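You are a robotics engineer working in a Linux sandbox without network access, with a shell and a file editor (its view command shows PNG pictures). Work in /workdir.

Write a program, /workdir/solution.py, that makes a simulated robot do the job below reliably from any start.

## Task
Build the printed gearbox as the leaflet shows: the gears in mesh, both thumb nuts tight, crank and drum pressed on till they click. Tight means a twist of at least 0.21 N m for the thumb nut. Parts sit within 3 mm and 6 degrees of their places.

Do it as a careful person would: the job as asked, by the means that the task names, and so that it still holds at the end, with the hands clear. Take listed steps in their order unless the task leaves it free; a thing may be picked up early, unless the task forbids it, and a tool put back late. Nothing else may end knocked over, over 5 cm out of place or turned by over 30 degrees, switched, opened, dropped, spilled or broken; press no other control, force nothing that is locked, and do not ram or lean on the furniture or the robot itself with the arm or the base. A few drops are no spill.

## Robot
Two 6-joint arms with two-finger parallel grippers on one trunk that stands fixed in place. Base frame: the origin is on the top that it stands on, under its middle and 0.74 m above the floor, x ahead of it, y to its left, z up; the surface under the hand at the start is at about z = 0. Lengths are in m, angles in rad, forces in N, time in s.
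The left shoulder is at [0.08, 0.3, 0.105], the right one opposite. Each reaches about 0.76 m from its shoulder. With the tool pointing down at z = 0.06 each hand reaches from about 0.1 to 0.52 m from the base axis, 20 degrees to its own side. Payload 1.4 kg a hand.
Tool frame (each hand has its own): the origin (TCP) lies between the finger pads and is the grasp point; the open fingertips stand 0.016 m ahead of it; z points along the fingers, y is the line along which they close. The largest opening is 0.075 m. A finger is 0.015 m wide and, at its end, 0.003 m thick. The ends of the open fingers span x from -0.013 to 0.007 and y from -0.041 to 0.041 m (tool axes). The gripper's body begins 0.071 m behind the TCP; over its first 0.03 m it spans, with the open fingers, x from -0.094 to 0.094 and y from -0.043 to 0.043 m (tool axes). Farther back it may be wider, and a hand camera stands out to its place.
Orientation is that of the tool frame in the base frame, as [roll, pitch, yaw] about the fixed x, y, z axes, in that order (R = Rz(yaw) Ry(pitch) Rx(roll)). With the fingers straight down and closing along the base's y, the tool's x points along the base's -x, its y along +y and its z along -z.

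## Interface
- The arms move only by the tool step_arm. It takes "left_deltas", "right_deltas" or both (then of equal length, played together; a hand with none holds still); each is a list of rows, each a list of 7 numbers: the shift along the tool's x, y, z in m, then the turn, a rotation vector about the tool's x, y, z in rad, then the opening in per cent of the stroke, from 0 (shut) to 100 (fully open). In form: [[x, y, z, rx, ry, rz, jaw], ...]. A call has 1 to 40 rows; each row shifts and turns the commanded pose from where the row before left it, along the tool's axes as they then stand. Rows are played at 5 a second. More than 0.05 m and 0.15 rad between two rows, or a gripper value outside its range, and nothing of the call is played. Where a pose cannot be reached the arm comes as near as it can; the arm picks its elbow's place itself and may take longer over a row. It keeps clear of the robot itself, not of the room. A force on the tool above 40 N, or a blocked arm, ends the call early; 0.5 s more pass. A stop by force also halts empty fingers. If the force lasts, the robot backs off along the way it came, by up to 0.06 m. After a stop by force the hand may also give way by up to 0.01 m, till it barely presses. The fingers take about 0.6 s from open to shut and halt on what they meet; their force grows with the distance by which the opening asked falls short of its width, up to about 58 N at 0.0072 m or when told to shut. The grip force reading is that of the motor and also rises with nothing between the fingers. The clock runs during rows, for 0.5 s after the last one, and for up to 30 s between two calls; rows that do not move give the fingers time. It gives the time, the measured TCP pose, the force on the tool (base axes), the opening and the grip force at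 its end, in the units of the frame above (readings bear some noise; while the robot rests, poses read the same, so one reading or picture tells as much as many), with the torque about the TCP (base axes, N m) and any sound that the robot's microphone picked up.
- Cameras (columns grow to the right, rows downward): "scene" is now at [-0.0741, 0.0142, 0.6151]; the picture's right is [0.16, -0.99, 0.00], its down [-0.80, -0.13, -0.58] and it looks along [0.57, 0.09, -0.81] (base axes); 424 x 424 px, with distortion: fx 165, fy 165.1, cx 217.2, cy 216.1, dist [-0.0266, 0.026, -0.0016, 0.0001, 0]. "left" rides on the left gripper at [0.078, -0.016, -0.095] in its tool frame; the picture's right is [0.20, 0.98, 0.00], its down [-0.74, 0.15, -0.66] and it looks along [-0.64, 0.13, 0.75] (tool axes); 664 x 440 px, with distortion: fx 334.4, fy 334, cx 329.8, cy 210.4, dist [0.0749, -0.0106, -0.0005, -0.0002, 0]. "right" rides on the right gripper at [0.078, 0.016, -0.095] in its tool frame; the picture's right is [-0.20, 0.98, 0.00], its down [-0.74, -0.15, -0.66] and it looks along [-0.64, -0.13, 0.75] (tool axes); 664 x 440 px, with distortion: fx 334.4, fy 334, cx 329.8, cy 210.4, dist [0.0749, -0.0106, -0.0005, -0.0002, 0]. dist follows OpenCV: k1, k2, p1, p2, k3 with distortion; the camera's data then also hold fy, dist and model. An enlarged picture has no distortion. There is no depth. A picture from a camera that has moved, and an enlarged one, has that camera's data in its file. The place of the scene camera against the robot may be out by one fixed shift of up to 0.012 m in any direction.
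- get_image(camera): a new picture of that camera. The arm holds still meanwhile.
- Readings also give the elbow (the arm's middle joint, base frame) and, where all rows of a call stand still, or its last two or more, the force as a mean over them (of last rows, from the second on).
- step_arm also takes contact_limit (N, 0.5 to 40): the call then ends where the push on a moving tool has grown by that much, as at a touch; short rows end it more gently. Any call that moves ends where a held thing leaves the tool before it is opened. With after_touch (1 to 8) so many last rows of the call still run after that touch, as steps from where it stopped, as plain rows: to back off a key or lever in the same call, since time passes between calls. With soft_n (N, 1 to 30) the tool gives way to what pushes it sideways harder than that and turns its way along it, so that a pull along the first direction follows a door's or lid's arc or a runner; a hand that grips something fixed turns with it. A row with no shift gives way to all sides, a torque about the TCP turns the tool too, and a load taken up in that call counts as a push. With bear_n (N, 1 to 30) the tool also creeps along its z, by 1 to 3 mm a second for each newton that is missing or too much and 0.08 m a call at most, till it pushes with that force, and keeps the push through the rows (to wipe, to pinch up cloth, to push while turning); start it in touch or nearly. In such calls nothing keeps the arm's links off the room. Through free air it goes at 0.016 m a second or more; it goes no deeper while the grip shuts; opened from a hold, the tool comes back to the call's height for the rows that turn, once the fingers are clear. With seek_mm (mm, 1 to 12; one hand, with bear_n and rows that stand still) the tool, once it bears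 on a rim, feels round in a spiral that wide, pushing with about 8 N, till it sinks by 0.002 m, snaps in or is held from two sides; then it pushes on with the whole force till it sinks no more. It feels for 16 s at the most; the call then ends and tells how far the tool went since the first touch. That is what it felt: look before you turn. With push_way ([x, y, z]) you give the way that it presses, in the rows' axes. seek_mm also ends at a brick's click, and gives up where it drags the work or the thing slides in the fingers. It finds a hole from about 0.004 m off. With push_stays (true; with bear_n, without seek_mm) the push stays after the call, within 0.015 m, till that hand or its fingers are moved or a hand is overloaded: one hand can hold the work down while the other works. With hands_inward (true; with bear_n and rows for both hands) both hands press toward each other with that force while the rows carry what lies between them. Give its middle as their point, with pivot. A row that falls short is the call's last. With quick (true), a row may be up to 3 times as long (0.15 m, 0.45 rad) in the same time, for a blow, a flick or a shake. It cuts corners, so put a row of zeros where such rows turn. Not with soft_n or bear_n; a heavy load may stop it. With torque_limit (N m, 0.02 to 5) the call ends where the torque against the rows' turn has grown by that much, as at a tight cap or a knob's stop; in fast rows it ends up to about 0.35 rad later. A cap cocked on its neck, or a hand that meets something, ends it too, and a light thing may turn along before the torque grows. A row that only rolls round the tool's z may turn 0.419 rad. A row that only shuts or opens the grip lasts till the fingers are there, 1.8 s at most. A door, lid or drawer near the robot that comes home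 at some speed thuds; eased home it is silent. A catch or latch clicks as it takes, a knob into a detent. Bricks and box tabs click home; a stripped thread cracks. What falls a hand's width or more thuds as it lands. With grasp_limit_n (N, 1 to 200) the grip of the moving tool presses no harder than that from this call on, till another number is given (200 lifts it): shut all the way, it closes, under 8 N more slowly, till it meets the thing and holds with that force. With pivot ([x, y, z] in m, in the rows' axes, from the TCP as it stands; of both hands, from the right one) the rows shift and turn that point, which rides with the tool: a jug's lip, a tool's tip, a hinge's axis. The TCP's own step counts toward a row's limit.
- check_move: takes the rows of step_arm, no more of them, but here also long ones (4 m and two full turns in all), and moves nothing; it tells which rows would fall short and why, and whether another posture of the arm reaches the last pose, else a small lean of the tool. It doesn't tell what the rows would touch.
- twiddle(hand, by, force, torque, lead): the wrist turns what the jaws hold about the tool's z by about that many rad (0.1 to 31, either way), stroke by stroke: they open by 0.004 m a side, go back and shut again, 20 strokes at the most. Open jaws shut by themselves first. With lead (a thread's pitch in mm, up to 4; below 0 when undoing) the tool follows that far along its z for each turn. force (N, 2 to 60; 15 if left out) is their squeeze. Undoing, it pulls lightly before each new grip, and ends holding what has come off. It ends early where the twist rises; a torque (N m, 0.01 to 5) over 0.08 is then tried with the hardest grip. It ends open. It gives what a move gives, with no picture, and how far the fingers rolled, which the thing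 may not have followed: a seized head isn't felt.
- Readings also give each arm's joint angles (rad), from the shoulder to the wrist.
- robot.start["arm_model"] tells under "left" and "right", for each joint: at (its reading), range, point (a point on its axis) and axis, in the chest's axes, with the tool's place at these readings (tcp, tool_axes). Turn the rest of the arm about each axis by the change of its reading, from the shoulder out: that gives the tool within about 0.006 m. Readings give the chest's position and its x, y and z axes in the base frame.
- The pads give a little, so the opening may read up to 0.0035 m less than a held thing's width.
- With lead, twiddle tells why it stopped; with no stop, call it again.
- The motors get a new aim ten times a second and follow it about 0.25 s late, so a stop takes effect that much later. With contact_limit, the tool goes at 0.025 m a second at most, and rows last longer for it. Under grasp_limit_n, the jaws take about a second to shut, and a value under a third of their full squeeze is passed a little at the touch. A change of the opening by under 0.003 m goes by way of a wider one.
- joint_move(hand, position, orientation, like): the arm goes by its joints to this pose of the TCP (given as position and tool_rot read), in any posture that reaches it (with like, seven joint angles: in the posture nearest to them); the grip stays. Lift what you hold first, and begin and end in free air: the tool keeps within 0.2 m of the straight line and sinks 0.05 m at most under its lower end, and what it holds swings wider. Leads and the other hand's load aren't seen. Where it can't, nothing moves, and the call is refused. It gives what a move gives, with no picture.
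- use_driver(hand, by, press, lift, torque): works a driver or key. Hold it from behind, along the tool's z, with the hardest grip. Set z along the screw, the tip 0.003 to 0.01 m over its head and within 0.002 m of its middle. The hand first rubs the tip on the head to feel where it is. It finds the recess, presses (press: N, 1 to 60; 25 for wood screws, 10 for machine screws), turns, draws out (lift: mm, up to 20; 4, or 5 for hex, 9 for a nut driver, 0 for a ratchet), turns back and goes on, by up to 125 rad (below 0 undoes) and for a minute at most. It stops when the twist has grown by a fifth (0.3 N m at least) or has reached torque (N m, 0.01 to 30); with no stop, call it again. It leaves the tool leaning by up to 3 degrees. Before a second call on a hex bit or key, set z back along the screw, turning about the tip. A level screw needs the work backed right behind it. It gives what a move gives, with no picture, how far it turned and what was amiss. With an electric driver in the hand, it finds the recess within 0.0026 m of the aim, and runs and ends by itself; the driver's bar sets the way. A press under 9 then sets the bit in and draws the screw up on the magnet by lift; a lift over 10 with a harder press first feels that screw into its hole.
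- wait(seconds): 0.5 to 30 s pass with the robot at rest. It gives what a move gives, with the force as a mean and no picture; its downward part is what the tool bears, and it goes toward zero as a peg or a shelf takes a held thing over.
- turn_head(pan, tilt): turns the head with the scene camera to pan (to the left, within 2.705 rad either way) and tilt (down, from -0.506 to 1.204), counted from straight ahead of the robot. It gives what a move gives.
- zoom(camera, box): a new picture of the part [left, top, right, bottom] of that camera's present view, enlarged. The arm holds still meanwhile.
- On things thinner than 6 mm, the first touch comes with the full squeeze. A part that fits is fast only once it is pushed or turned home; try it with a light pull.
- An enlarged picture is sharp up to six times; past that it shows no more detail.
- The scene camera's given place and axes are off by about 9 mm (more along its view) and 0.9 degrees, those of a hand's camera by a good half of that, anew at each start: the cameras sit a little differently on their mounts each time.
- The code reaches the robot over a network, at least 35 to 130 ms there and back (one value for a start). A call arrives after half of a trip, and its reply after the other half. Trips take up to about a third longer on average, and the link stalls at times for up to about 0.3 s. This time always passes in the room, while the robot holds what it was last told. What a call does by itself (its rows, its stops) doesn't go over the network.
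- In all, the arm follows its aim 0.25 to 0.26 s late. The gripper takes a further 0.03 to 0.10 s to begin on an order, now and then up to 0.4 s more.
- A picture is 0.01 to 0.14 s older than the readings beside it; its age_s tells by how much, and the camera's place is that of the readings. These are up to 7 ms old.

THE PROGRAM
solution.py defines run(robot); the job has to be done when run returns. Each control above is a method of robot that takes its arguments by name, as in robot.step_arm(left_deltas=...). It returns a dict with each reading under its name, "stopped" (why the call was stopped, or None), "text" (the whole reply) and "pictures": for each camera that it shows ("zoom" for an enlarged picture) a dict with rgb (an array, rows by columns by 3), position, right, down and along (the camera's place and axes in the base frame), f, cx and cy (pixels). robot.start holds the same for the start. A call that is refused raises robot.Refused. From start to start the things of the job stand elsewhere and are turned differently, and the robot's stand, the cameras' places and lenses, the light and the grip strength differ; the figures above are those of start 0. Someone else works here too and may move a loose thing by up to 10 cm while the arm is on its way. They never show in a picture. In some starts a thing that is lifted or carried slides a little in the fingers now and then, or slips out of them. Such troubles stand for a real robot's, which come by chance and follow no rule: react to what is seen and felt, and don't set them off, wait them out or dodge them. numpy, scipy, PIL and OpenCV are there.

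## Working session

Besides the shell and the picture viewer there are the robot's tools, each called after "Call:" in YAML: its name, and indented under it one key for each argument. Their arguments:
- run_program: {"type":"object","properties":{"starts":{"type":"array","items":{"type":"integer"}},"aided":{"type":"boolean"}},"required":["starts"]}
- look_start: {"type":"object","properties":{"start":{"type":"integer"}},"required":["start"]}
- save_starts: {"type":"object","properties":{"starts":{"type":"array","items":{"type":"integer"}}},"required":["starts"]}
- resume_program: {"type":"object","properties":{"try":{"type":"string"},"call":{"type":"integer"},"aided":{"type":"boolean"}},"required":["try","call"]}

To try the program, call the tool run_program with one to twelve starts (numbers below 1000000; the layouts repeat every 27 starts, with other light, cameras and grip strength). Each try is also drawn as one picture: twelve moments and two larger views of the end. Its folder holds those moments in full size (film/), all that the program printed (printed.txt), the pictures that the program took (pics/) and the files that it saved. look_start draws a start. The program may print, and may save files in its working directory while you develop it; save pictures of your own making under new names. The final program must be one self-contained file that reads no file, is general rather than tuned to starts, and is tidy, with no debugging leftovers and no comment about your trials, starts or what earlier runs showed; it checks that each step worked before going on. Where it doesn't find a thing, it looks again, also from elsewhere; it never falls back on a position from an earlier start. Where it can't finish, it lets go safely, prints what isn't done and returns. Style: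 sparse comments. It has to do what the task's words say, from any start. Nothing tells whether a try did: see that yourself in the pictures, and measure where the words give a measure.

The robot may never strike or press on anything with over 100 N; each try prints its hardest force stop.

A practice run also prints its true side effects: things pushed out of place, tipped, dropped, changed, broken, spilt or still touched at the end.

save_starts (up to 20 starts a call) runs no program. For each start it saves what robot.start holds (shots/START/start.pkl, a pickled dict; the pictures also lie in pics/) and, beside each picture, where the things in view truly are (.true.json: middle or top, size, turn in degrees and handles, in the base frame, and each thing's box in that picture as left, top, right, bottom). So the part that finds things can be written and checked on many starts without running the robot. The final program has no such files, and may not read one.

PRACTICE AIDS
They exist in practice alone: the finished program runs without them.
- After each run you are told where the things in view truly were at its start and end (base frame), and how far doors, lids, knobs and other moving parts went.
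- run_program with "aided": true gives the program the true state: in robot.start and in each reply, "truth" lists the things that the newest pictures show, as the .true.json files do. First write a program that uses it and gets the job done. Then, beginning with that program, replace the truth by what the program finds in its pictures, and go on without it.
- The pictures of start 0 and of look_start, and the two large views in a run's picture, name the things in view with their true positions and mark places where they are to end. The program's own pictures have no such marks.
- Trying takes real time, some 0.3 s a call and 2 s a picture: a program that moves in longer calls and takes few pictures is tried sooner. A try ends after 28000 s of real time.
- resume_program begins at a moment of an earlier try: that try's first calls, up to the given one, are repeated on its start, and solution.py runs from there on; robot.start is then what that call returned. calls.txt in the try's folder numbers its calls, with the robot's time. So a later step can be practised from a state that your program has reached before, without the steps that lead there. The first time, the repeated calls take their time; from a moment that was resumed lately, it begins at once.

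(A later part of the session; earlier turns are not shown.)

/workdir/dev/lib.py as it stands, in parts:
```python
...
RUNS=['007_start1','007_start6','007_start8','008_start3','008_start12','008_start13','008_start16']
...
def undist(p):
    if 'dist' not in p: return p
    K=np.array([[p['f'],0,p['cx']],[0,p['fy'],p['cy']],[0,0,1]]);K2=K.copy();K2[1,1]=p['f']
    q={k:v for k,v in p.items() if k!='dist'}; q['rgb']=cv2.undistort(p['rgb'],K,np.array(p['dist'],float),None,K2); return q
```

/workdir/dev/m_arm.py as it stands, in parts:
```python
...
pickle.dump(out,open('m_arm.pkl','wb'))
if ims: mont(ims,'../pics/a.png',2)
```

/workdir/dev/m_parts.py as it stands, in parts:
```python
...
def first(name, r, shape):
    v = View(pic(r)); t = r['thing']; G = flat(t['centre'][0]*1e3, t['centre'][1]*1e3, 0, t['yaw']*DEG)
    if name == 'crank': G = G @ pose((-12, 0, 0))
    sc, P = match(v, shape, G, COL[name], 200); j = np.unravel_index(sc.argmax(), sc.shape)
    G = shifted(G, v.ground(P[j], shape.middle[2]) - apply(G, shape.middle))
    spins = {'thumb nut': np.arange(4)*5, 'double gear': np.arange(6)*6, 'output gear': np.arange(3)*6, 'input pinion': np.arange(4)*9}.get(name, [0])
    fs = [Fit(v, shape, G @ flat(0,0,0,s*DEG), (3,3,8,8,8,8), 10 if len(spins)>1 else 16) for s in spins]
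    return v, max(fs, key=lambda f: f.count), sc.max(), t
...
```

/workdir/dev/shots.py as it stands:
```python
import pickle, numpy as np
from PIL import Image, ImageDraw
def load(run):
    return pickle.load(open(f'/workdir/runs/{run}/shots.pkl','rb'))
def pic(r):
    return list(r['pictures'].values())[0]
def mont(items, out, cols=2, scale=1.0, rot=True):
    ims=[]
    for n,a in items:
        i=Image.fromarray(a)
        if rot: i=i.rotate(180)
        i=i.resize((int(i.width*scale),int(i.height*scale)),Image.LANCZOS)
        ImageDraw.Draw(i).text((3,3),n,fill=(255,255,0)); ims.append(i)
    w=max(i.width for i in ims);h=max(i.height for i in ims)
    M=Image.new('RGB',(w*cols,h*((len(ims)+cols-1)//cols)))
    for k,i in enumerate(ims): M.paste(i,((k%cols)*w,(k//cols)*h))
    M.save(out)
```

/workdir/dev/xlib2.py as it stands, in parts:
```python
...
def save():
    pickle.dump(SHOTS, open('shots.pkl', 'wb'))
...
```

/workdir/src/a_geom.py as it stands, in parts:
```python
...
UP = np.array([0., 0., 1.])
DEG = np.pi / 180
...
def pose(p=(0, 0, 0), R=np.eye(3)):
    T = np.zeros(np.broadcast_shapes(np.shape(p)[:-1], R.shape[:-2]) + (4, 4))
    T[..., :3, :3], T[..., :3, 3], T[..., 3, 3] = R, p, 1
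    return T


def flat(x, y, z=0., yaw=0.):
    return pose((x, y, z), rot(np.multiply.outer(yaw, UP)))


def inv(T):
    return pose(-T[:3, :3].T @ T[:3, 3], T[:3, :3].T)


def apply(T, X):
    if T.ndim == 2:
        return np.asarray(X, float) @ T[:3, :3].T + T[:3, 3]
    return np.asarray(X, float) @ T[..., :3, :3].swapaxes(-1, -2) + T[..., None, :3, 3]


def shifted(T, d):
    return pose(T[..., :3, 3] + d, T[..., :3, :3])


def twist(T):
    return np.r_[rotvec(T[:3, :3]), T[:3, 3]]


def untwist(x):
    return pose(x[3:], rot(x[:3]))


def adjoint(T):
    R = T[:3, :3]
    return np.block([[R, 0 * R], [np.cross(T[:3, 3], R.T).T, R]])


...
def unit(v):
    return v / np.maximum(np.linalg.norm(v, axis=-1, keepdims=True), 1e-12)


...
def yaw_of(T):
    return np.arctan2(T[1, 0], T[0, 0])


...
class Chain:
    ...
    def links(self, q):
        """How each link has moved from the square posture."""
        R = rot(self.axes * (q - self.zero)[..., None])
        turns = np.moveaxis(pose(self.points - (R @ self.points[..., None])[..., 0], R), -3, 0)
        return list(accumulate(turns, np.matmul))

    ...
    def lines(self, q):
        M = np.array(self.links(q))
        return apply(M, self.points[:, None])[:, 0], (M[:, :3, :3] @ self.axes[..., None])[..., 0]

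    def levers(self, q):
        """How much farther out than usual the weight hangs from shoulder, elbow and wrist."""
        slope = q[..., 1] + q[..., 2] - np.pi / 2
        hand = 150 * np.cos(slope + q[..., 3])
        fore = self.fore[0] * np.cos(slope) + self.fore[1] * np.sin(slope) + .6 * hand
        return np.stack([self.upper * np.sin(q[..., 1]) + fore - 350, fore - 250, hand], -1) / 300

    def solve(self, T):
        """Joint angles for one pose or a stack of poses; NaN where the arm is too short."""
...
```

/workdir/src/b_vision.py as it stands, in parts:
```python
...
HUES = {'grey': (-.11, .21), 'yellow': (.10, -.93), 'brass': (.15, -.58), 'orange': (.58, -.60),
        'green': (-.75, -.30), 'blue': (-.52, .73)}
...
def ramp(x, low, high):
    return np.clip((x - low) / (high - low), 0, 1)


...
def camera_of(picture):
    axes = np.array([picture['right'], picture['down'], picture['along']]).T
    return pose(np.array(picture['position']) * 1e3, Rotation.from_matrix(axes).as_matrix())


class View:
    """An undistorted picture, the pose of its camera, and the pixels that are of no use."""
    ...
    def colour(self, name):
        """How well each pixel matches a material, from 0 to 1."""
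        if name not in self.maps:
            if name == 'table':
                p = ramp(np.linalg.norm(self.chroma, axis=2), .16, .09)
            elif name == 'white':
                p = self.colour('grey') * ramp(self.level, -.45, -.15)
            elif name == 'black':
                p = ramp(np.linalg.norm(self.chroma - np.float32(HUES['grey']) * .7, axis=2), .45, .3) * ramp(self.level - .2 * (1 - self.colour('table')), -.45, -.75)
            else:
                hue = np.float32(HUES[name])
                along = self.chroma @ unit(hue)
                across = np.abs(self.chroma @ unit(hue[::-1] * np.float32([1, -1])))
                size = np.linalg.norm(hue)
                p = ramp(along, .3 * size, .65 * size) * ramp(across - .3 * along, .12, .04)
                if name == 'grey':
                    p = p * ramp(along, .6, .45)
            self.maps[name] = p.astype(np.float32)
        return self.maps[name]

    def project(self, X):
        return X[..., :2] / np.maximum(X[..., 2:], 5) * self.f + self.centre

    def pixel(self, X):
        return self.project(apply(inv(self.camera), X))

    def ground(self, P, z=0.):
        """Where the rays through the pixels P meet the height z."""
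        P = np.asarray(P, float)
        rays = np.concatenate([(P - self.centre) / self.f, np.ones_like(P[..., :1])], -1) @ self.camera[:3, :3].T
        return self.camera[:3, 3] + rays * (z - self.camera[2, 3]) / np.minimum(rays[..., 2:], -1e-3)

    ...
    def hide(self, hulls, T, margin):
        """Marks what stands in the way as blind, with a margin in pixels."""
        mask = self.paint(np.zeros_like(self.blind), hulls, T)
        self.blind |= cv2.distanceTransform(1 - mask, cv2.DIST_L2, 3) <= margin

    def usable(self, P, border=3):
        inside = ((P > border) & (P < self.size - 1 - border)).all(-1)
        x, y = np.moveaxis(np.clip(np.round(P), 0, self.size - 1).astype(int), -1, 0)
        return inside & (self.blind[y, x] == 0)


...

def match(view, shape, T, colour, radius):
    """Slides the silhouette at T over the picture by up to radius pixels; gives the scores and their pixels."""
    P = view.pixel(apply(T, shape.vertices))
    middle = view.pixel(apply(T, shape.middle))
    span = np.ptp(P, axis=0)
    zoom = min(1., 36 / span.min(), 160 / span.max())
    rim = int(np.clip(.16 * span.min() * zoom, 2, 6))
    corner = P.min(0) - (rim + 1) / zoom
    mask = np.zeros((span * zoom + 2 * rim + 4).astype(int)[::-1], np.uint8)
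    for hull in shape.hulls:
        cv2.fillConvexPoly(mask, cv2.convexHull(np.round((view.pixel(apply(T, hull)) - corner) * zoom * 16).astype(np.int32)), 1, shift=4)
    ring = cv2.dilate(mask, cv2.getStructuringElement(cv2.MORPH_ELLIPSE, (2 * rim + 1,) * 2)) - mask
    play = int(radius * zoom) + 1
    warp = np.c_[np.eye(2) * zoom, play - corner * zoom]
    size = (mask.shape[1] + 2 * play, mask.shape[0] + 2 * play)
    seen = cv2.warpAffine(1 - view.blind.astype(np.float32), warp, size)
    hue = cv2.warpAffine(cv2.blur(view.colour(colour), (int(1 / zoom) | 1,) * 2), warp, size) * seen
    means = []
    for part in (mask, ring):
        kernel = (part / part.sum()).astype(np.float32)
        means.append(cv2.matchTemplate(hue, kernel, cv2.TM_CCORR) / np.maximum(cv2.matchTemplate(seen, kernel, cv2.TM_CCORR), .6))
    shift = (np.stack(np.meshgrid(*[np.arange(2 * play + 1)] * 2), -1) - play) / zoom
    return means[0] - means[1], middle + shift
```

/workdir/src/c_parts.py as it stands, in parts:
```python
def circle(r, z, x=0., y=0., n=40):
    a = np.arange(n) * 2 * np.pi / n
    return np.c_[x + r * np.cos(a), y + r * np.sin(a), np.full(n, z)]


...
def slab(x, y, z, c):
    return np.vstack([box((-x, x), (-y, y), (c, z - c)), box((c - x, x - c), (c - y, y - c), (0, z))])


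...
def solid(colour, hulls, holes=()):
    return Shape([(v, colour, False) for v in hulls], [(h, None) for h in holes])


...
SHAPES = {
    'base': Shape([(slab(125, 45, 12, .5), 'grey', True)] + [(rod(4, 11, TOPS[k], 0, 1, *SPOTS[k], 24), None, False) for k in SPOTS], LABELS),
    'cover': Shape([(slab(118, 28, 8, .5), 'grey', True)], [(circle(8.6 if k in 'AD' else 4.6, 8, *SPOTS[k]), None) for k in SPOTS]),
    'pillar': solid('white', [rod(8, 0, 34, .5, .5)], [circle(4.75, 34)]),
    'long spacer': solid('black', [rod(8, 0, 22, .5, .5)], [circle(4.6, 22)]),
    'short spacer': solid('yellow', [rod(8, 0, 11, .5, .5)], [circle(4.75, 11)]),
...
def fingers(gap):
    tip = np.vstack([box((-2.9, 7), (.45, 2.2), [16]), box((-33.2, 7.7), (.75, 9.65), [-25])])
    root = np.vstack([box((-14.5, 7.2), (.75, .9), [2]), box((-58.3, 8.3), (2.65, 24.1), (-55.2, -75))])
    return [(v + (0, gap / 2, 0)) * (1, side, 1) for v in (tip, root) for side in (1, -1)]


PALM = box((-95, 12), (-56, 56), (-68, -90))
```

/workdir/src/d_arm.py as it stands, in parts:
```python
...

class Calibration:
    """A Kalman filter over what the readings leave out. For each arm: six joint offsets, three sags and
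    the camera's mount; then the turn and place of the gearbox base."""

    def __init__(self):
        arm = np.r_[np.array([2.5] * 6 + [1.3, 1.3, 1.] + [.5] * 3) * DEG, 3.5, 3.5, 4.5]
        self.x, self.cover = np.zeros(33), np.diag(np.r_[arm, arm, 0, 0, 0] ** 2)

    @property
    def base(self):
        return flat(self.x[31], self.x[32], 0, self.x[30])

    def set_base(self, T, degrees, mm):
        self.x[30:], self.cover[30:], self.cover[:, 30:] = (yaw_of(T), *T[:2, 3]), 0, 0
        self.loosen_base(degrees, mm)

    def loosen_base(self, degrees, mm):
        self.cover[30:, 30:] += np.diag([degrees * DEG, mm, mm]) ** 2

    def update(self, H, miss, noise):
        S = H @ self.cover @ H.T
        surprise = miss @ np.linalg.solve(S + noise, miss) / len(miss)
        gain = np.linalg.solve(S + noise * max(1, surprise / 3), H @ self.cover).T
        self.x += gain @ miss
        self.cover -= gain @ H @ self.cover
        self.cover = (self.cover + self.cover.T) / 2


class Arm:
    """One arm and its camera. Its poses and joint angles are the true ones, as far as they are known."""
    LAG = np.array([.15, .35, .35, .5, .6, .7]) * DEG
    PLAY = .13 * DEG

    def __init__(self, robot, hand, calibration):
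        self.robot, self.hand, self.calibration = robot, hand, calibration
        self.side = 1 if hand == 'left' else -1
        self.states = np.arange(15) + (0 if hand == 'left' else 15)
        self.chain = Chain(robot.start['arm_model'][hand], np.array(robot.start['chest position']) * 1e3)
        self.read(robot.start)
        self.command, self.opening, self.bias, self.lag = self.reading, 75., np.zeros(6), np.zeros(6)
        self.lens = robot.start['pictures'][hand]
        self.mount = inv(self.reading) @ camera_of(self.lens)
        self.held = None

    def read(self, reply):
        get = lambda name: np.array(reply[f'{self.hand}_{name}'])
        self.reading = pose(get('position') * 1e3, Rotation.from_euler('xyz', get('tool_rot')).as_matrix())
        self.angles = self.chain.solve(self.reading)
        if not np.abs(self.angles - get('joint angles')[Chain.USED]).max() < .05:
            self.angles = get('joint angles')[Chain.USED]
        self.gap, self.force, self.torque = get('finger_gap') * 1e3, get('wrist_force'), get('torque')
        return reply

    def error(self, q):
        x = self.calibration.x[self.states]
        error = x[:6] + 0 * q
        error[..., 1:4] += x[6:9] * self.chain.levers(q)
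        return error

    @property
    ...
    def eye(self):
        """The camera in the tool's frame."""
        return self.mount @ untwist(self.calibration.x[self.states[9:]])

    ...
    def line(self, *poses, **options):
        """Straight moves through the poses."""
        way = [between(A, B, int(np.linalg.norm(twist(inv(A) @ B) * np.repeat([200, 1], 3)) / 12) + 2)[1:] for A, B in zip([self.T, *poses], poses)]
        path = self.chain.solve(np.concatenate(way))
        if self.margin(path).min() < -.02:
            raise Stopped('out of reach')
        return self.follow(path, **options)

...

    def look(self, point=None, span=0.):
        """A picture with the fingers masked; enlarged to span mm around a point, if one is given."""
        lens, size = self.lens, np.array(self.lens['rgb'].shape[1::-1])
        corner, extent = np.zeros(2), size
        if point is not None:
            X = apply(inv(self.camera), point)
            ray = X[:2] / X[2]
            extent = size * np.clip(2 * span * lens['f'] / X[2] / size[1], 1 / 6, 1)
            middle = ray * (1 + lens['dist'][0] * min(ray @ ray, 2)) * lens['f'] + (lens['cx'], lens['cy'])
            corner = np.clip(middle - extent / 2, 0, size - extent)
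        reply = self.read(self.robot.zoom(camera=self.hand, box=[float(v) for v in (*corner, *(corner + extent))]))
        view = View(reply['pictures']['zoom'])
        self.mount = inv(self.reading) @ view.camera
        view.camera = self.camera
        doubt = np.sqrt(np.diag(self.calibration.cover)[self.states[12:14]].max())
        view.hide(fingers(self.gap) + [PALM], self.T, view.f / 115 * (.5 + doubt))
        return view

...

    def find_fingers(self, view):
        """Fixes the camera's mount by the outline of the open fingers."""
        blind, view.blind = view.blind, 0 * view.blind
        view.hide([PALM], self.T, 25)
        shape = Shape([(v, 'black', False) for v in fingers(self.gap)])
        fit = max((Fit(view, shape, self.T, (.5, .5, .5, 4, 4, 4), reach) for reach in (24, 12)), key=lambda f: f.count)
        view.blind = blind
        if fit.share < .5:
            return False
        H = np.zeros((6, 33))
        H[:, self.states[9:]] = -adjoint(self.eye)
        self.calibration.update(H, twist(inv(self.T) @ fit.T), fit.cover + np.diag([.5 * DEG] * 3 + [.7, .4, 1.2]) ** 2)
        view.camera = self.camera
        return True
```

View /workdir/pics/a.png

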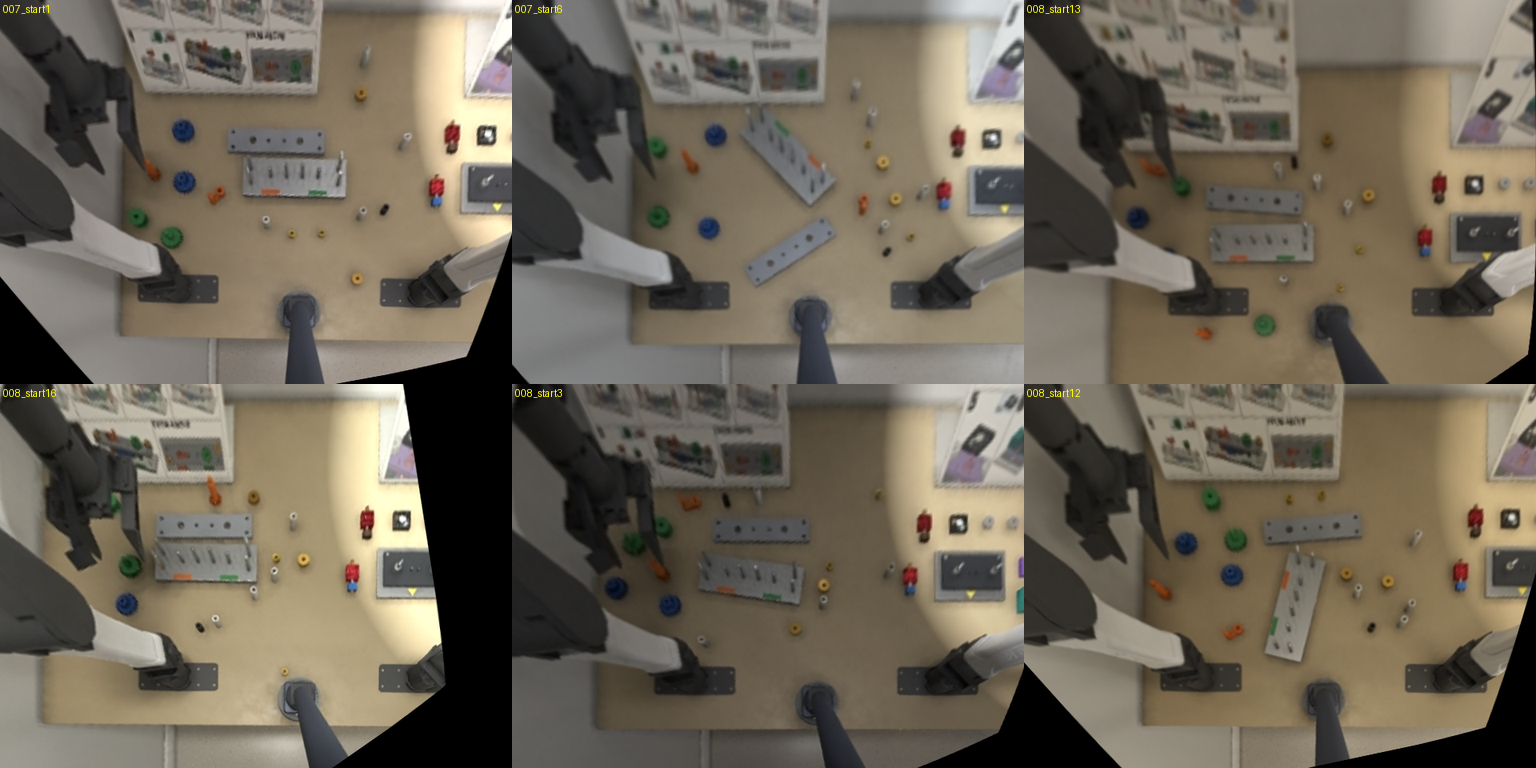

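```bash
cd /workdir && python - <<'E'
s=open('src/d_arm.py').read()
a=s.index("class Calibration:"); b=s.index("class Arm:")
s=s[:a]+'''class Calibration:
    """A Kalman filter over what the readings leave out. For each arm: the camera's mount, six joint offsets
    and three sags. Then the scene camera's mount, and the turn and place of the gearbox base."""
    BASE = slice(36, 39)

    def __init__(self):
        arm = np.r_[[.5 * DEG] * 3, 3.5, 3.5, 4.5, np.array([2.5] * 6 + [1.3, 1.3, 1.]) * DEG]
        self.x, self.cover = np.zeros(39), np.diag(np.r_[arm, arm, [.8 * DEG] * 3, 7, 7, 10, 0, 0, 0] ** 2)

    @property
    def base(self):
        yaw, x, y = self.x[self.BASE]
        return flat(x, y, 0, yaw)

    def set_base(self, T):
        self.x[self.BASE], self.cover[self.BASE], self.cover[:, self.BASE] = (yaw_of(T), *T[:2, 3]), 0, 0
        self.loosen_base(10, 40)

    def loosen_base(self, degrees, mm):
        self.cover[self.BASE, self.BASE] += np.diag([degrees * DEG, mm, mm]) ** 2

    def update(self, H, miss, noise):
        S = H @ self.cover @ H.T
        surprise = miss @ np.linalg.solve(S + noise, miss) / len(miss)
        gain = np.linalg.solve(S + noise * max(1, surprise / 3), H @ self.cover).T
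        self.x += gain @ miss
        self.cover -= gain @ H @ self.cover
        self.cover = (self.cover + self.cover.T) / 2


class Camera:
    """A camera whose true pose is learnt from what it sees."""

    def __init__(self, robot, name, calibration, states):
        self.robot, self.name, self.calibration, self.states = robot, name, calibration, states
        self.lens = robot.start['pictures'][name]

    @property
    def slip(self):
        return untwist(self.calibration.x[self.states[:6]])

    def zoom(self, point, span):
        """The whole picture, or span mm around a point."""
        lens, size = self.lens, np.array(self.lens['rgb'].shape[1::-1])
        corner, extent = np.zeros(2), size
        if point is not None:
            X = apply(inv(self.camera), point)
            ray = X[:2] / max(X[2], 20)
            extent = size * np.clip(2 * span * lens['f'] / max(X[2], 20) / size[1], 1 / 6, 1)
            middle = ray * (1 + lens['dist'][0] * min(ray @ ray, 1)) * lens['f'] + (lens['cx'], lens['cy'])
            corner = np.clip(middle - extent / 2, 0, size - extent)
        return self.robot.zoom(camera=self.name, box=[float(v) for v in (*corner, *(corner + extent))])

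    def twists(self):
        """How the camera moves in the room with each state of the calibration."""
        G = np.zeros((6, len(self.calibration.x)))
        G[:, self.states[:6]] = adjoint(self.camera)
        return G

    def learn(self, view, fit, is_base=False):
        """Takes in the sight of the base, or of something upright on the table; gives its pose after that."""
        expected = self.calibration.base if is_base else flat(*fit.T[:2, 3], 0, yaw_of(fit.T))
        H = -adjoint(inv(expected)) @ self.twists()
        play = H[:, self.states[6:12]] * .13 * DEG
        if is_base:
            H[2:5, Calibration.BASE] = np.diag([1., 0, 0])
            H[3:5, -2:] = expected[:2, :2].T
        use = np.arange(6) if is_base else np.array([0, 1, 5])
        noise = fit.cover * (1 if is_base else 4) + play @ play.T + np.diag([.1 * DEG] * 3 + [.4] * 3) ** 2
        self.calibration.update(H[use], twist(inv(expected) @ fit.T)[use], noise[np.ix_(use, use)])
        seen = inv(view.camera) @ fit.T
        view.camera = self.camera
        return view.camera @ seen


class Head(Camera):
    def __init__(self, robot, calibration):
        super().__init__(robot, 'scene', calibration, np.arange(30, 36))
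        self.mount = camera_of(self.lens)

    @property
    def camera(self):
        return self.mount @ self.slip

    def look(self, point=None, span=0.):
        view = View(self.zoom(point, span)['pictures']['zoom'])
        self.mount = view.camera
        view.camera = self.camera
        return view


'''+s[b:]
s=s.replace('class Arm:','class Arm(Camera):').replace("    PLAY = .13 * DEG\n","")
s=s.replace("""        self.robot, self.hand, self.calibration = robot, hand, calibration
        self.side = 1 if hand == 'left' else -1
        self.states = np.arange(15) + (0 if hand == 'left' else 15)
""","""        super().__init__(robot, hand, calibration, np.arange(15) + (0 if hand == 'left' else 15))
""").replace("        self.lens = robot.start['pictures'][hand]\n","").replace("self.hand","self.name")
s=s.replace("""        x = self.calibration.x[self.states]
""","""        x = self.calibration.x[self.states[6:]]
""").replace("self.mount @ untwist(self.calibration.x[self.states[9:]])","self.mount @ self.slip")
a=s.index("    def look(self, point=None, span=0.):\n        \"\"\"A picture with"); b=s.index("    def find_fingers")
s=s[:a]+'''    def look(self, point=None, span=0.):
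        view = View(self.read(self.zoom(point, span))['pictures']['zoom'])
        self.mount = inv(self.reading) @ view.camera
        view.camera = self.camera
        doubt = np.sqrt(np.diag(self.calibration.cover)[self.states[3:5]].max())
        view.hide(fingers(self.gap) + [PALM], self.T, view.f / 115 * (.3 + doubt))
        return view

    def twists(self):
        points, axes = self.chain.lines(self.q)
        joints = np.c_[axes, np.cross(points, axes)].T
        G = super().twists()
        G[:, self.states[6:]] = np.c_[joints, joints[:, 1:4] * self.chain.levers(self.angles)]
        return G

'''+s[b:]
s=s.replace("""        H = np.zeros((6, 33))
        H[:, self.states[9:]] = -adjoint(self.eye)""","""        H = np.zeros((6, len(self.calibration.x)))
        H[:, self.states[:6]] = -adjoint(self.eye)""")
s=s.replace("""        self.held = None

    def read(""","""        self.held = None
        self.limbs = self.cover_limbs()

    def cover_limbs(self):
        \"\"\"Balls (x, y, z, radius) around the upper arm, the forearm and the wrist in the square posture.\"\"\"
        _, shoulder, elbow, pitch, hinge, roll = self.chain.points
        axis = np.array([roll[0], roll[1], hinge[2]])
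        runs = [[(shoulder + 60 * UP, elbow, 6, 44)], [(elbow + 50 * UP, pitch, 7, 42)], [(pitch - 40 * UP, axis, 2, 38), (axis, axis + (76, 0, 0), 4, 40)]]
        return [np.vstack([np.c_[np.linspace(a, b, n), np.full(n, r)] for a, b, n, r in link]) for link in runs]

    def balls(self, q, gap, load=np.zeros((0, 4))):
        \"\"\"Centres and radii of balls around the arm; those of the hand and its load come first.\"\"\"
        M = self.chain.links(q)
        parts = [(M[5] @ self.chain.tcp, np.vstack([load, hand_balls(gap, self.mount[:3, 3])])), *zip(M[1:4], self.limbs)]
        return np.concatenate([apply(T, b[:, :3]) for T, b in parts], -2), np.concatenate([b[:, 3] for _, b in parts])

    def read(""")
open('src/d_arm.py','w').write(s)
E
cat >> src/c_parts.py <<'E'


def hand_balls(gap, eye):
    """Balls (x, y, z, radius) over the fingers and around the gripper's body and its camera."""
    balls = []
    for z, back, thick, r in ((16, -5, 2.5, 0), (11, -9, 3.5, 0), (5, -14, 4.5, 0), (-2, -20, 6, 0), (-10, -27, 7.5, .5),
                              (-19, -36, 10, 1), (-29, -46, 13.5, 2), (-41, -60, 19, 4), (-55, -76, 24, 6)):
        xs = np.linspace(back, 7.5, min(int((7.5 - back) / 7) + 2, 7))
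        balls += [(x, side * (gap / 2 + y), z, r) for x in xs for y in (.5, thick) for side in (1, -1)]
    balls += [(x, y, -78, 20) for x in (-84, -56, -28, 0) for y in (-42, -14, 14, 42)]
    balls += [(-44, 0, -108, 38), (-44, 0, -140, 38), (*eye, 24), (50, eye[1], -100, 15), (25, eye[1], -100, 15)]
    return np.array(balls)
E
cat > src/e_find.py <<'E'


COLOUR = {kind: COLOURS[shape.colours[0]] for kind, shape in SHAPES.items()}
SILHOUETTES = {**SHAPES, 'base': solid('grey', [slab(125, 45, 12, .5)])}
# The turn after which a part looks the same again; 0 for a round one.
PERIOD = {'base': 360, 'cover': 180, 'crank': 360, 'thumb nut': 20, 'input pinion': 36, 'output gear': 18, 'double gear': 36}
TURNS = {'base': np.arange(0, 180, 6), 'cover': np.arange(0, 180, 5), 'crank': np.arange(0, 360, 20)}


def glimpse(view, kind, guesses, radius):
    """The best silhouette within radius mm of any of the guessed poses: its score and its pose."""
    shape, best = SILHOUETTES[kind], (0., guesses[0])
    for T in guesses:
        middle = apply(T, shape.middle)
        depth = apply(inv(view.camera), middle)[2]
        if depth < shape.radius * .5 + 50:
            continue
        scores, pixels = match(view, shape, T, COLOUR[kind], radius * view.f / depth)
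        at = np.unravel_index(scores.argmax(), scores.shape)
        if scores[at] > best[0]:
            best = scores[at], shifted(T, view.ground(pixels[at], middle[2]) - middle)
    return best


def glimpses(view, kind, allowed, rest=np.eye(4), turns=None):
    """Scores and poses of all that looks like this kind, wherever allowed(points) holds."""
    shape = SILHOUETTES[kind]
    height = apply(rest, shape.middle)[2]
    rows, columns = np.nonzero(((view.colour(COLOUR[kind]) > .6) & (view.blind == 0))[::2, ::2])
    points = view.ground(2. * np.c_[columns, rows], height)
    points = points[allowed(points)]
    step = max(40, shape.radius * .7)
    cells, counts = np.unique(np.round(points[:, :2] / step), axis=0, return_counts=True)
    found = []
    for (x, y), count in zip(cells * step, counts):
        scale = view.f / apply(inv(view.camera), (x, y, 0))[2]
        if count * 4 < .25 * (min(shape.radius, 60) * scale) ** 2:
            continue
        yaws = np.array(TURNS.get(kind, [0]) if turns is None else turns) * DEG
        guesses = flat(x, y, 0, yaws) @ pose(-apply(rest, shape.middle) * (1, 1, 0)) @ rest
        score, T = glimpse(view, kind, guesses, step * .7)
        if score > .2:
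            score, T = glimpse(view, kind, [T], 6)
        if score > .3 and allowed(apply(T, shape.middle)[None])[0]:
            found.append((score, T))
    return found


def middle_of(kind, T):
    return apply(T, SHAPES[kind].middle)


def distinct(sights):
    """Of sights (score, kind, pose, ...) at one place, the best."""
    kept = []
    for sight in sorted(sights, key=lambda s: -s[0]):
        room = lambda s: min(np.ptp(SHAPES[s[1]].vertices[:, 1]) / 2, 28)
        if all(np.hypot(*(middle_of(*sight[1:3]) - middle_of(*s[1:3]))[:2]) > room(sight) + room(s) for s in kept):
            kept.append(sight)
    return kept
E
cd dev && cat > t2.py <<'E'
from lib import *
class FakeRobot:
    def __init__(s,start): s.start=start
def hide_arms(v,arms,r):
    for a in arms:
        a.read(r) if a.name+'_position' in r else None
        C,R=a.balls(a.q,75); X=apply(inv(v.camera),C); P=v.project(X)
        for p,x,rr in zip(P,X,R):
            if x[2]>60: cv2.circle(v.blind,tuple(np.round(p).astype(int).tolist()),int((rr+12)*v.f*np.linalg.norm(x)/x[2]**2),1,-1)
for run in RUNS[int(sys.argv[1])::2]:
    S=load(run); st=S[0][1]; things=S[-1][1]['things']; cal=Calibration(); arms=[Arm(FakeRobot(st),h,cal) for h in('left','right')]
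    t0=time.time(); views=[]
    for n,r in S:
        if n.startswith(('tileB','tileC')): v=View(pic(r)); hide_arms(v,arms,r); views.append(v)
    lf=[t for t in things if 'leaflet' in t['name']]
    ok=lambda X:(X[:,0]>-80)&(X[:,0]<660)&(X[:,1]>-380)&(X[:,1]<640)
    sights=[(s,k,T) for v in views for k in SHAPES if k not in('base','cover') for s,T in glimpses(v,k,ok)]
    D=distinct(sights); print(run,'%.1fs'%(time.time()-t0))
    tr=[t for t in things if t['name'] in SHAPES]; used=set(); line=[]
    for t in tr:
        c=np.array(t['centre'])*1e3; d=[np.hypot(*(middle_of(k,T)-c)[:2]) for s,k,T in D]; i=int(np.argmin(d))
        if d[i]<32: used.add(i); line.append('%s%s %.2f'%(t['name'][:8],'' if D[i][1]==t['name'] else '=>'+D[i][1].upper(),D[i][0]))
        else: line.append('MISSED %s %s'%(t['name'],c[:2]))
    print('  ',' | '.join(line)); print('   extra:',['%s %.2f %d,%d'%(k,s,*T[:2,3]) for i,(s,k,T) in enumerate(D) if i not in used and s>.4])
E
python t2.py 0 > /tmp/a.txt & python t2.py 1; wait; cat /tmp/a.txt
```

```text
007_start6 3.9s
   pillar 0.63 | pillar 0.55 | pillar 0.48 | pillar 0.51 | short sp 0.77 | long spa 0.81 | double g 0.84 | double g 0.86 | input pi 0.83 | output g=>PILLAR 0.44 | thumb nu 0.89 | thumb nu 0.88 | crank 0.78 | winding =>LONG SPACER 0.34 | short sp 0.76
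   extra: ['pillar 0.76 117,152', 'long spacer 0.62 523,488', 'long spacer 0.57 485,464', 'pillar 0.47 380,57', 'long spacer 0.46 411,-355', 'pillar 0.44 548,-21', 'crank 0.42 387,-13', 'pillar 0.41 336,-37']
008_start3 3.4s
   pillar 0.48 | pillar 0.73 | pillar 0.57 | pillar 0.56 | short sp 0.67 | long spa 0.82 | double g 0.55 | input pi 0.86 | MISSED output gear [396. 449.] | thumb nu 0.92 | thumb nu 0.90 | crank 0.59 | MISSED winding drum [433. 375.] | MISSED double gear [286. 492.] | short sp 0.81
   extra: ['pillar 0.59 577,61', 'pillar 0.57 90,330', 'pillar 0.53 204,312', 'pillar 0.48 312,29', 'long spacer 0.47 510,473', 'long spacer 0.45 429,-349', 'pillar 0.43 428,13', 'pillar 0.43 257,35', 'long spacer 0.43 408,-272', 'pillar 0.43 547,61', 'pillar 0.40 260,-353']
008_start13 2.9s
   pillar 0.80 | pillar 0.75 | pillar 0.66 | pillar 0.82 | short sp 0.70 | short sp 0.84 | long spa 0.84 | input pi=>CRANK 0.66 | output g 0.85 | thumb nu 0.92 | thumb nu 0.89 | MISSED crank [385. 434.] | winding  0.55 | MISSED double gear [165. 403.] | MISSED double gear [265. 476.]
   extra: ['pillar 0.58 516,68', 'pillar 0.55 498,328', 'pillar 0.54 499,-351', 'pillar 0.53 213,33', 'pillar 0.52 84,330', 'pillar 0.51 195,305', 'pillar 0.48 213,261', 'long spacer 0.47 311,-357', 'long spacer 0.47 299,-279', 'pillar 0.45 299,104', 'pillar 0.44 153,33', 'long spacer 0.44 62,-349', 'pillar 0.43 461,-320', 'long spacer 0.42 20,-48', 'pillar 0.42 461,70', 'pillar 0.42 425,70', 'pillar 0.41 -18,30', 'long spacer 0.40 85,356', 'pillar 0.40 337,638']
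007_start1 5.6s
   pillar 0.61 | pillar 0.45 | pillar 0.63 | pillar 0.50 | short sp 0.67 | short sp 0.77 | long spa 0.86 | double g 0.88 | double g 0.83 | input pi=>PILLAR 0.30 | output g=>WINDING DRUM 0.87 | thumb nu 0.90 | thumb nu 0.87 | crank 0.90
   extra: ['input pinion 0.78 360,358', 'long spacer 0.54 421,-366', 'pillar 0.52 367,-105', 'pillar 0.51 -40,454', 'pillar 0.50 426,170', 'long spacer 0.49 472,343', 'pillar 0.46 567,-34', 'pillar 0.44 373,132', 'long spacer 0.43 605,531', 'pillar 0.42 437,-53', 'pillar 0.42 332,-104', 'long spacer 0.40 528,496']
007_start8 2.8s
   pillar 0.70 | pillar 0.65 | pillar 0.58 | MISSED pillar [ 426. -193.] | short sp 0.84 | long spa 0.89 | double g 0.86 | MISSED input pinion [429. 489.] | output g 0.80 | thumb nu 0.89 | thumb nu 0.90 | MISSED crank [384. 408.] | MISSED double gear [163. 417.] | MISSED winding drum [267. 410.] | short sp 0.79
   extra: ['pillar 0.77 -47,428', 'pillar 0.69 458,-196', 'long spacer 0.61 133,294', 'long spacer 0.60 60,-337', 'pillar 0.55 373,65', 'long spacer 0.54 525,482', 'pillar 0.52 344,64', 'pillar 0.50 457,267', 'pillar 0.48 318,62', 'pillar 0.47 588,-307', 'long spacer 0.44 468,-338', 'long spacer 0.44 443,-264', 'long spacer 0.44 491,357', 'pillar 0.41 497,52', 'pillar 0.41 295,-338']
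008_start12 3.4s
   pillar 0.56 | pillar 0.50 | pillar 0.68 | pillar 0.70 | short sp 0.85 | long spa 0.87 | double g 0.87 | double g 0.70 | MISSED input pinion [260. 385.] | output g 0.88 | thumb nu 0.92 | thumb nu 0.91 | crank 0.81 | winding  0.95 | short sp 0.84
   extra: ['long spacer 0.70 423,-367', 'pillar 0.56 329,6', 'long spacer 0.54 368,389', 'pillar 0.46 614,536', 'crank 0.45 318,97', 'pillar 0.45 365,67', 'pillar 0.45 191,40', 'pillar 0.45 562,-28', 'long spacer 0.40 87,276', 'long spacer 0.40 515,185']
008_start16 3.2s
   pillar 0.66 | pillar 0.57 | pillar 0.54 | pillar 0.57 | short sp 0.80 | short sp 0.35 | long spa 0.83 | MISSED double gear [394. 542.] | input pi 0.86 | MISSED output gear [332. 419.] | thumb nu 0.91 | thumb nu 0.89 | crank 0.88 | MISSED winding drum [483. 466.] | MISSED double gear [237. 428.]
   extra: ['long spacer 0.61 122,303', 'long spacer 0.58 639,-295', 'pillar 0.54 419,147', 'pillar 0.52 367,113', 'long spacer 0.51 330,-339', 'long spacer 0.50 488,434', 'long spacer 0.49 652,-262', 'pillar 0.46 456,-320', 'pillar 0.45 -12,30', 'pillar 0.42 422,122', 'long spacer 0.42 417,-160', 'pillar 0.42 561,-200', 'pillar 0.41 313,321', 'pillar 0.40 438,317', 'pillar 0.40 13,48']
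```

```bash
cd /workdir/dev && cat > t1.py <<'E'
from lib import *
rows=[]
for run in RUNS:
    S=load(run); things=S[-1][1]['things']; views=[View(pic(r)) for n,r in S if n.startswith('tileC')]; row=[]
    for t in [t for t in things if t['name']=='pillar'][:4]:
        c=np.array(t['centre'])*1e3; v=min(views,key=lambda v:np.abs(v.pixel(c)-212).max())
        s,T=glimpse(v,'pillar',[flat(*c[:2])],25); p=tuple(map(float,v.pixel(middle_of('pillar',T))))
        g=lambda a:cv2.resize(cv2.getRectSubPix(a,(40,44),p),None,fx=3,fy=3,interpolation=cv2.INTER_NEAREST)
        gr=lambda a:np.repeat((np.clip(g(a.astype(np.float32)),0,1)*255).astype(np.uint8)[...,None],3,2)
        row+= [g(v.rgb),gr(v.colour('white')),gr(v.level+.5)]
    rows.append(np.hstack(row))
from PIL import Image; Image.fromarray(np.vstack(rows)).save('../pics/a.png')
E
python t1.py
```

```text
(no output)
```

View /workdir/pics/a.png

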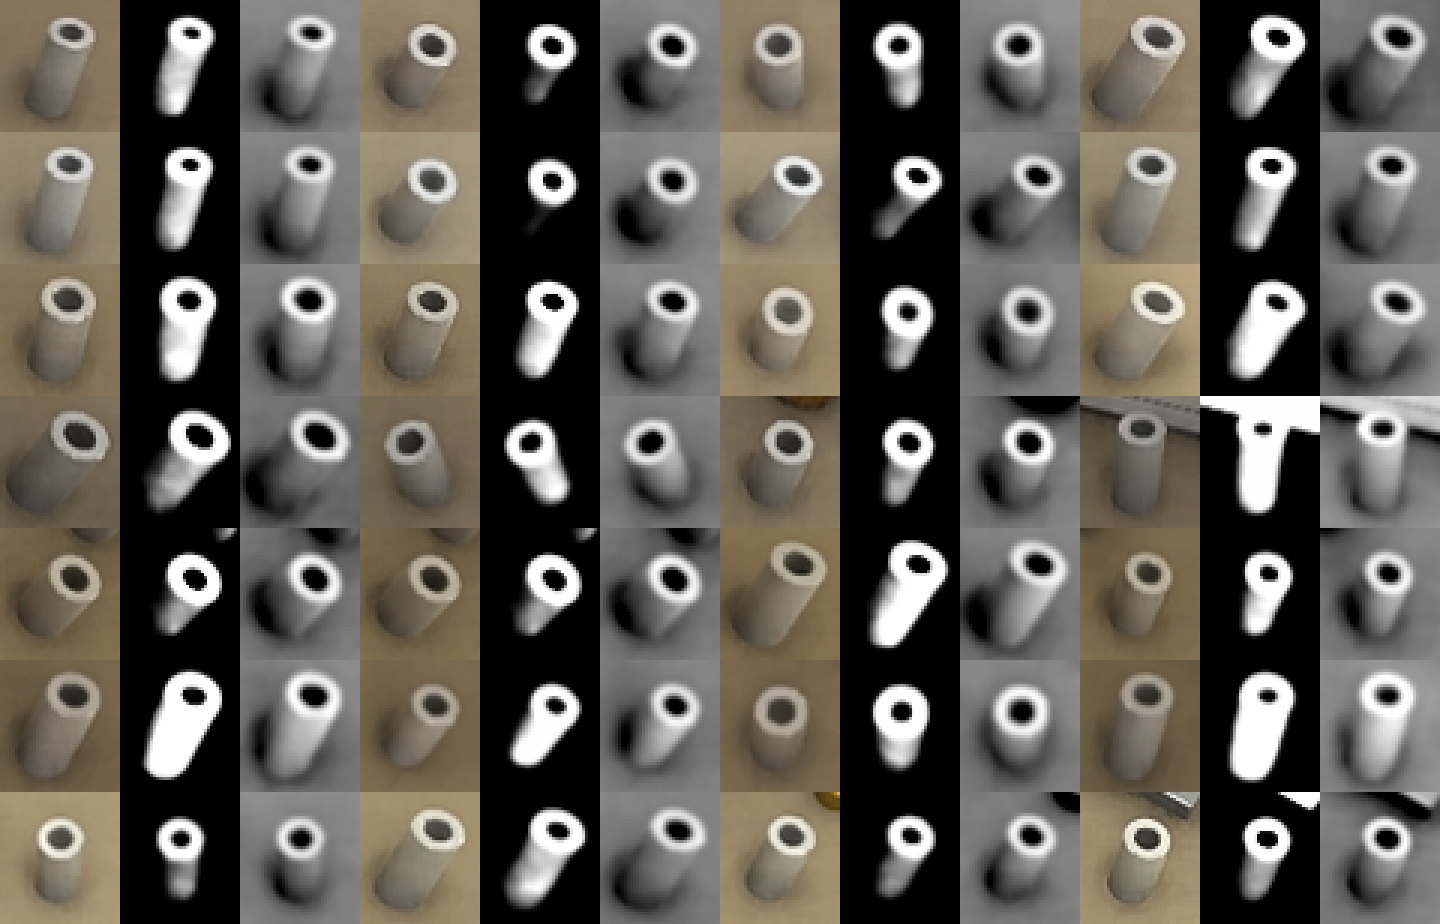

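```bash
cd /workdir && python - <<'E'
s=open('src/b_vision.py').read()
s=s.replace("""                p = self.colour('grey') * ramp(self.level, -.45, -.15)
""","""                along = self.chroma @ unit(np.float32(HUES['grey']))
                p = ramp(along, .05, .12) * ramp(np.linalg.norm(self.chroma - np.float32(HUES['grey']), axis=2), .3, .22) * ramp(self.level, -.9, -.6)
""")
a=s.index("def match(")
s=s[:a]+'''def match(view, shape, T, colour, radius):
    """Slides the silhouette at T over the picture by up to radius pixels; gives the scores and their pixels."""
    P = view.pixel(apply(T, shape.vertices))
    span = np.ptp(P, axis=0)
    zoom = min(1., 36 / span.min(), 160 / span.max())
    rim = int(np.clip(.16 * span.min() * zoom, 2, 6))
    corner, play = P.min(0) - (rim + 1) / zoom, int(radius * zoom) + 1
    size = (span * zoom + 2 * rim + 4).astype(int)

    def stencil(hulls):
        mask = np.zeros(size[::-1], np.uint8)
        for hull in hulls:
            cv2.fillConvexPoly(mask, cv2.convexHull(np.round((view.pixel(apply(T, hull)) - corner) * zoom * 16).astype(np.int32)), 1, shift=4)
        return mask

    def contrast(image, inner, outer):
        warp = lambda a: cv2.warpAffine(a, np.c_[np.eye(2) * zoom, play - corner * zoom], tuple(map(int, size + 2 * play)))
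        seen = warp(1 - view.blind.astype(np.float32))
        image = warp(cv2.blur(image, (int(1 / zoom) | 1,) * 2)) * seen
        mean = lambda a, mask: cv2.matchTemplate(a, (mask / max(mask.sum(), 1)).astype(np.float32), cv2.TM_CCORR)
        return np.subtract(*[mean(image, mask) / np.maximum(mean(seen, mask), .6) for mask in (inner, outer)])

    mask = stencil(shape.hulls)
    scores = contrast(view.colour(colour), mask, cv2.dilate(mask, cv2.getStructuringElement(cv2.MORPH_ELLIPSE, (2 * rim + 1,) * 2)) - mask)
    if colour == 'white' and T[2, 2] > .9:
        # A white tube hardly stands out from the table, but its bore does from its top.
        bore = shape.outlines[0][0]
        face, hole = stencil([bore * (1.5, 1.5, 1)]) - stencil([bore]), stencil([bore * (.7, .7, 1)])
        scores = np.sqrt(np.clip(scores, 0, 1) * np.clip(contrast(view.level, face, hole) / .55, 0, 1))
    shift = (np.stack(np.meshgrid(*[np.arange(2 * play + 1)] * 2), -1) - play) / zoom
    return scores, view.pixel(apply(T, shape.middle)) + shift
'''
s=s.replace('''    def usable(self, P, border=3):''','''    def hide_balls(self, centres, radii):
        for X, r in zip(apply(inv(self.camera), centres), radii):
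            if X[2] > r:
                cv2.circle(self.blind, np.round(self.project(X)).astype(int).tolist(), int(r * self.f * np.linalg.norm(X) / X[2] ** 2), 1, -1)

    def usable(self, P, border=3):''')
open('src/b_vision.py','w').write(s)
E
cd dev; python t2.py 0 > /tmp/a.txt & python t2.py 1 > /tmp/b.txt; wait; cat /tmp/a.txt /tmp/b.txt | grep -oE "^00.*|pillar [0-9.]+ \||MISSED pillar.{14}|'pillar[^']*'" | tr '\n' ' '
cat > t1.py <<'E'
from lib import *
# leaflet lean from a hand picture: look at wide pictures that show its side edge
S=load('008_start13'); r=[r for n,r in S if n=='whole'][0]; v=View(undist(pic(r)))
im=cv2.resize(v.rgb,None,fx=3,fy=3,interpolation=cv2.INTER_CUBIC)
for lean,col in((20,(255,0,0)),(27,(0,255,0)),(36,(0,0,255))):
    t=np.tan(lean*DEG); X=np.array([(432,78,0),(432+265*t,78,265),(432+265*t,498,265),(432,498,0)])
    cv2.polylines(im,[np.round(v.pixel(X)*3+1).astype(np.int32)],True,col,1)
from PIL import Image; Image.fromarray(im[150:750,100:900]).save('../pics/a.png')
E
python t1.py
```

```text
007_start1 6.1s pillar 0.90 | pillar 0.84 | pillar 0.91 | pillar 0.89 | 'pillar 0.52 610,538' 'pillar 0.45 141,296' 'pillar 0.43 571,198' 'pillar 0.42 418,75' 'pillar 0.41 49,379' 007_start8 4.5s pillar 0.95 | pillar 0.91 | pillar 0.88 | MISSED pillar [ 426. -193.] 'pillar 0.93 458,-195' 'pillar 0.49 462,-350' 008_start12 5.0s pillar 0.85 | pillar 0.85 | pillar 0.91 | pillar 0.92 | 'pillar 0.43 564,197' 008_start16 4.2s pillar 0.92 | pillar 0.91 | pillar 0.90 | pillar 0.89 | 'pillar 0.46 432,125' 'pillar 0.44 446,-255' 'pillar 0.41 416,208' 007_start6 5.2s pillar 0.90 | pillar 0.84 | pillar 0.86 | pillar 0.87 | 'pillar 0.57 480,458' 'pillar 0.47 123,301' 'pillar 0.40 30,380' 008_start3 4.8s pillar 0.88 | pillar 0.93 | pillar 0.87 | pillar 0.80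 | 'pillar 0.48 517,471' 'pillar 0.40 406,139' 008_start13 4.9s pillar 0.93 | pillar 0.92 | pillar 0.91 | pillar 0.93 | 'pillar 0.55 315,-365' 'pillar 0.50 178,302' 'pillar 0.48 604,97' 'pillar 0.46 427,282' 'pillar 0.46 155,297' 'pillar 0.42 511,340' 'pillar 0.41 92,274' 'pillar 0.41 16,365' 'pillar 0.40 469,429' 
```

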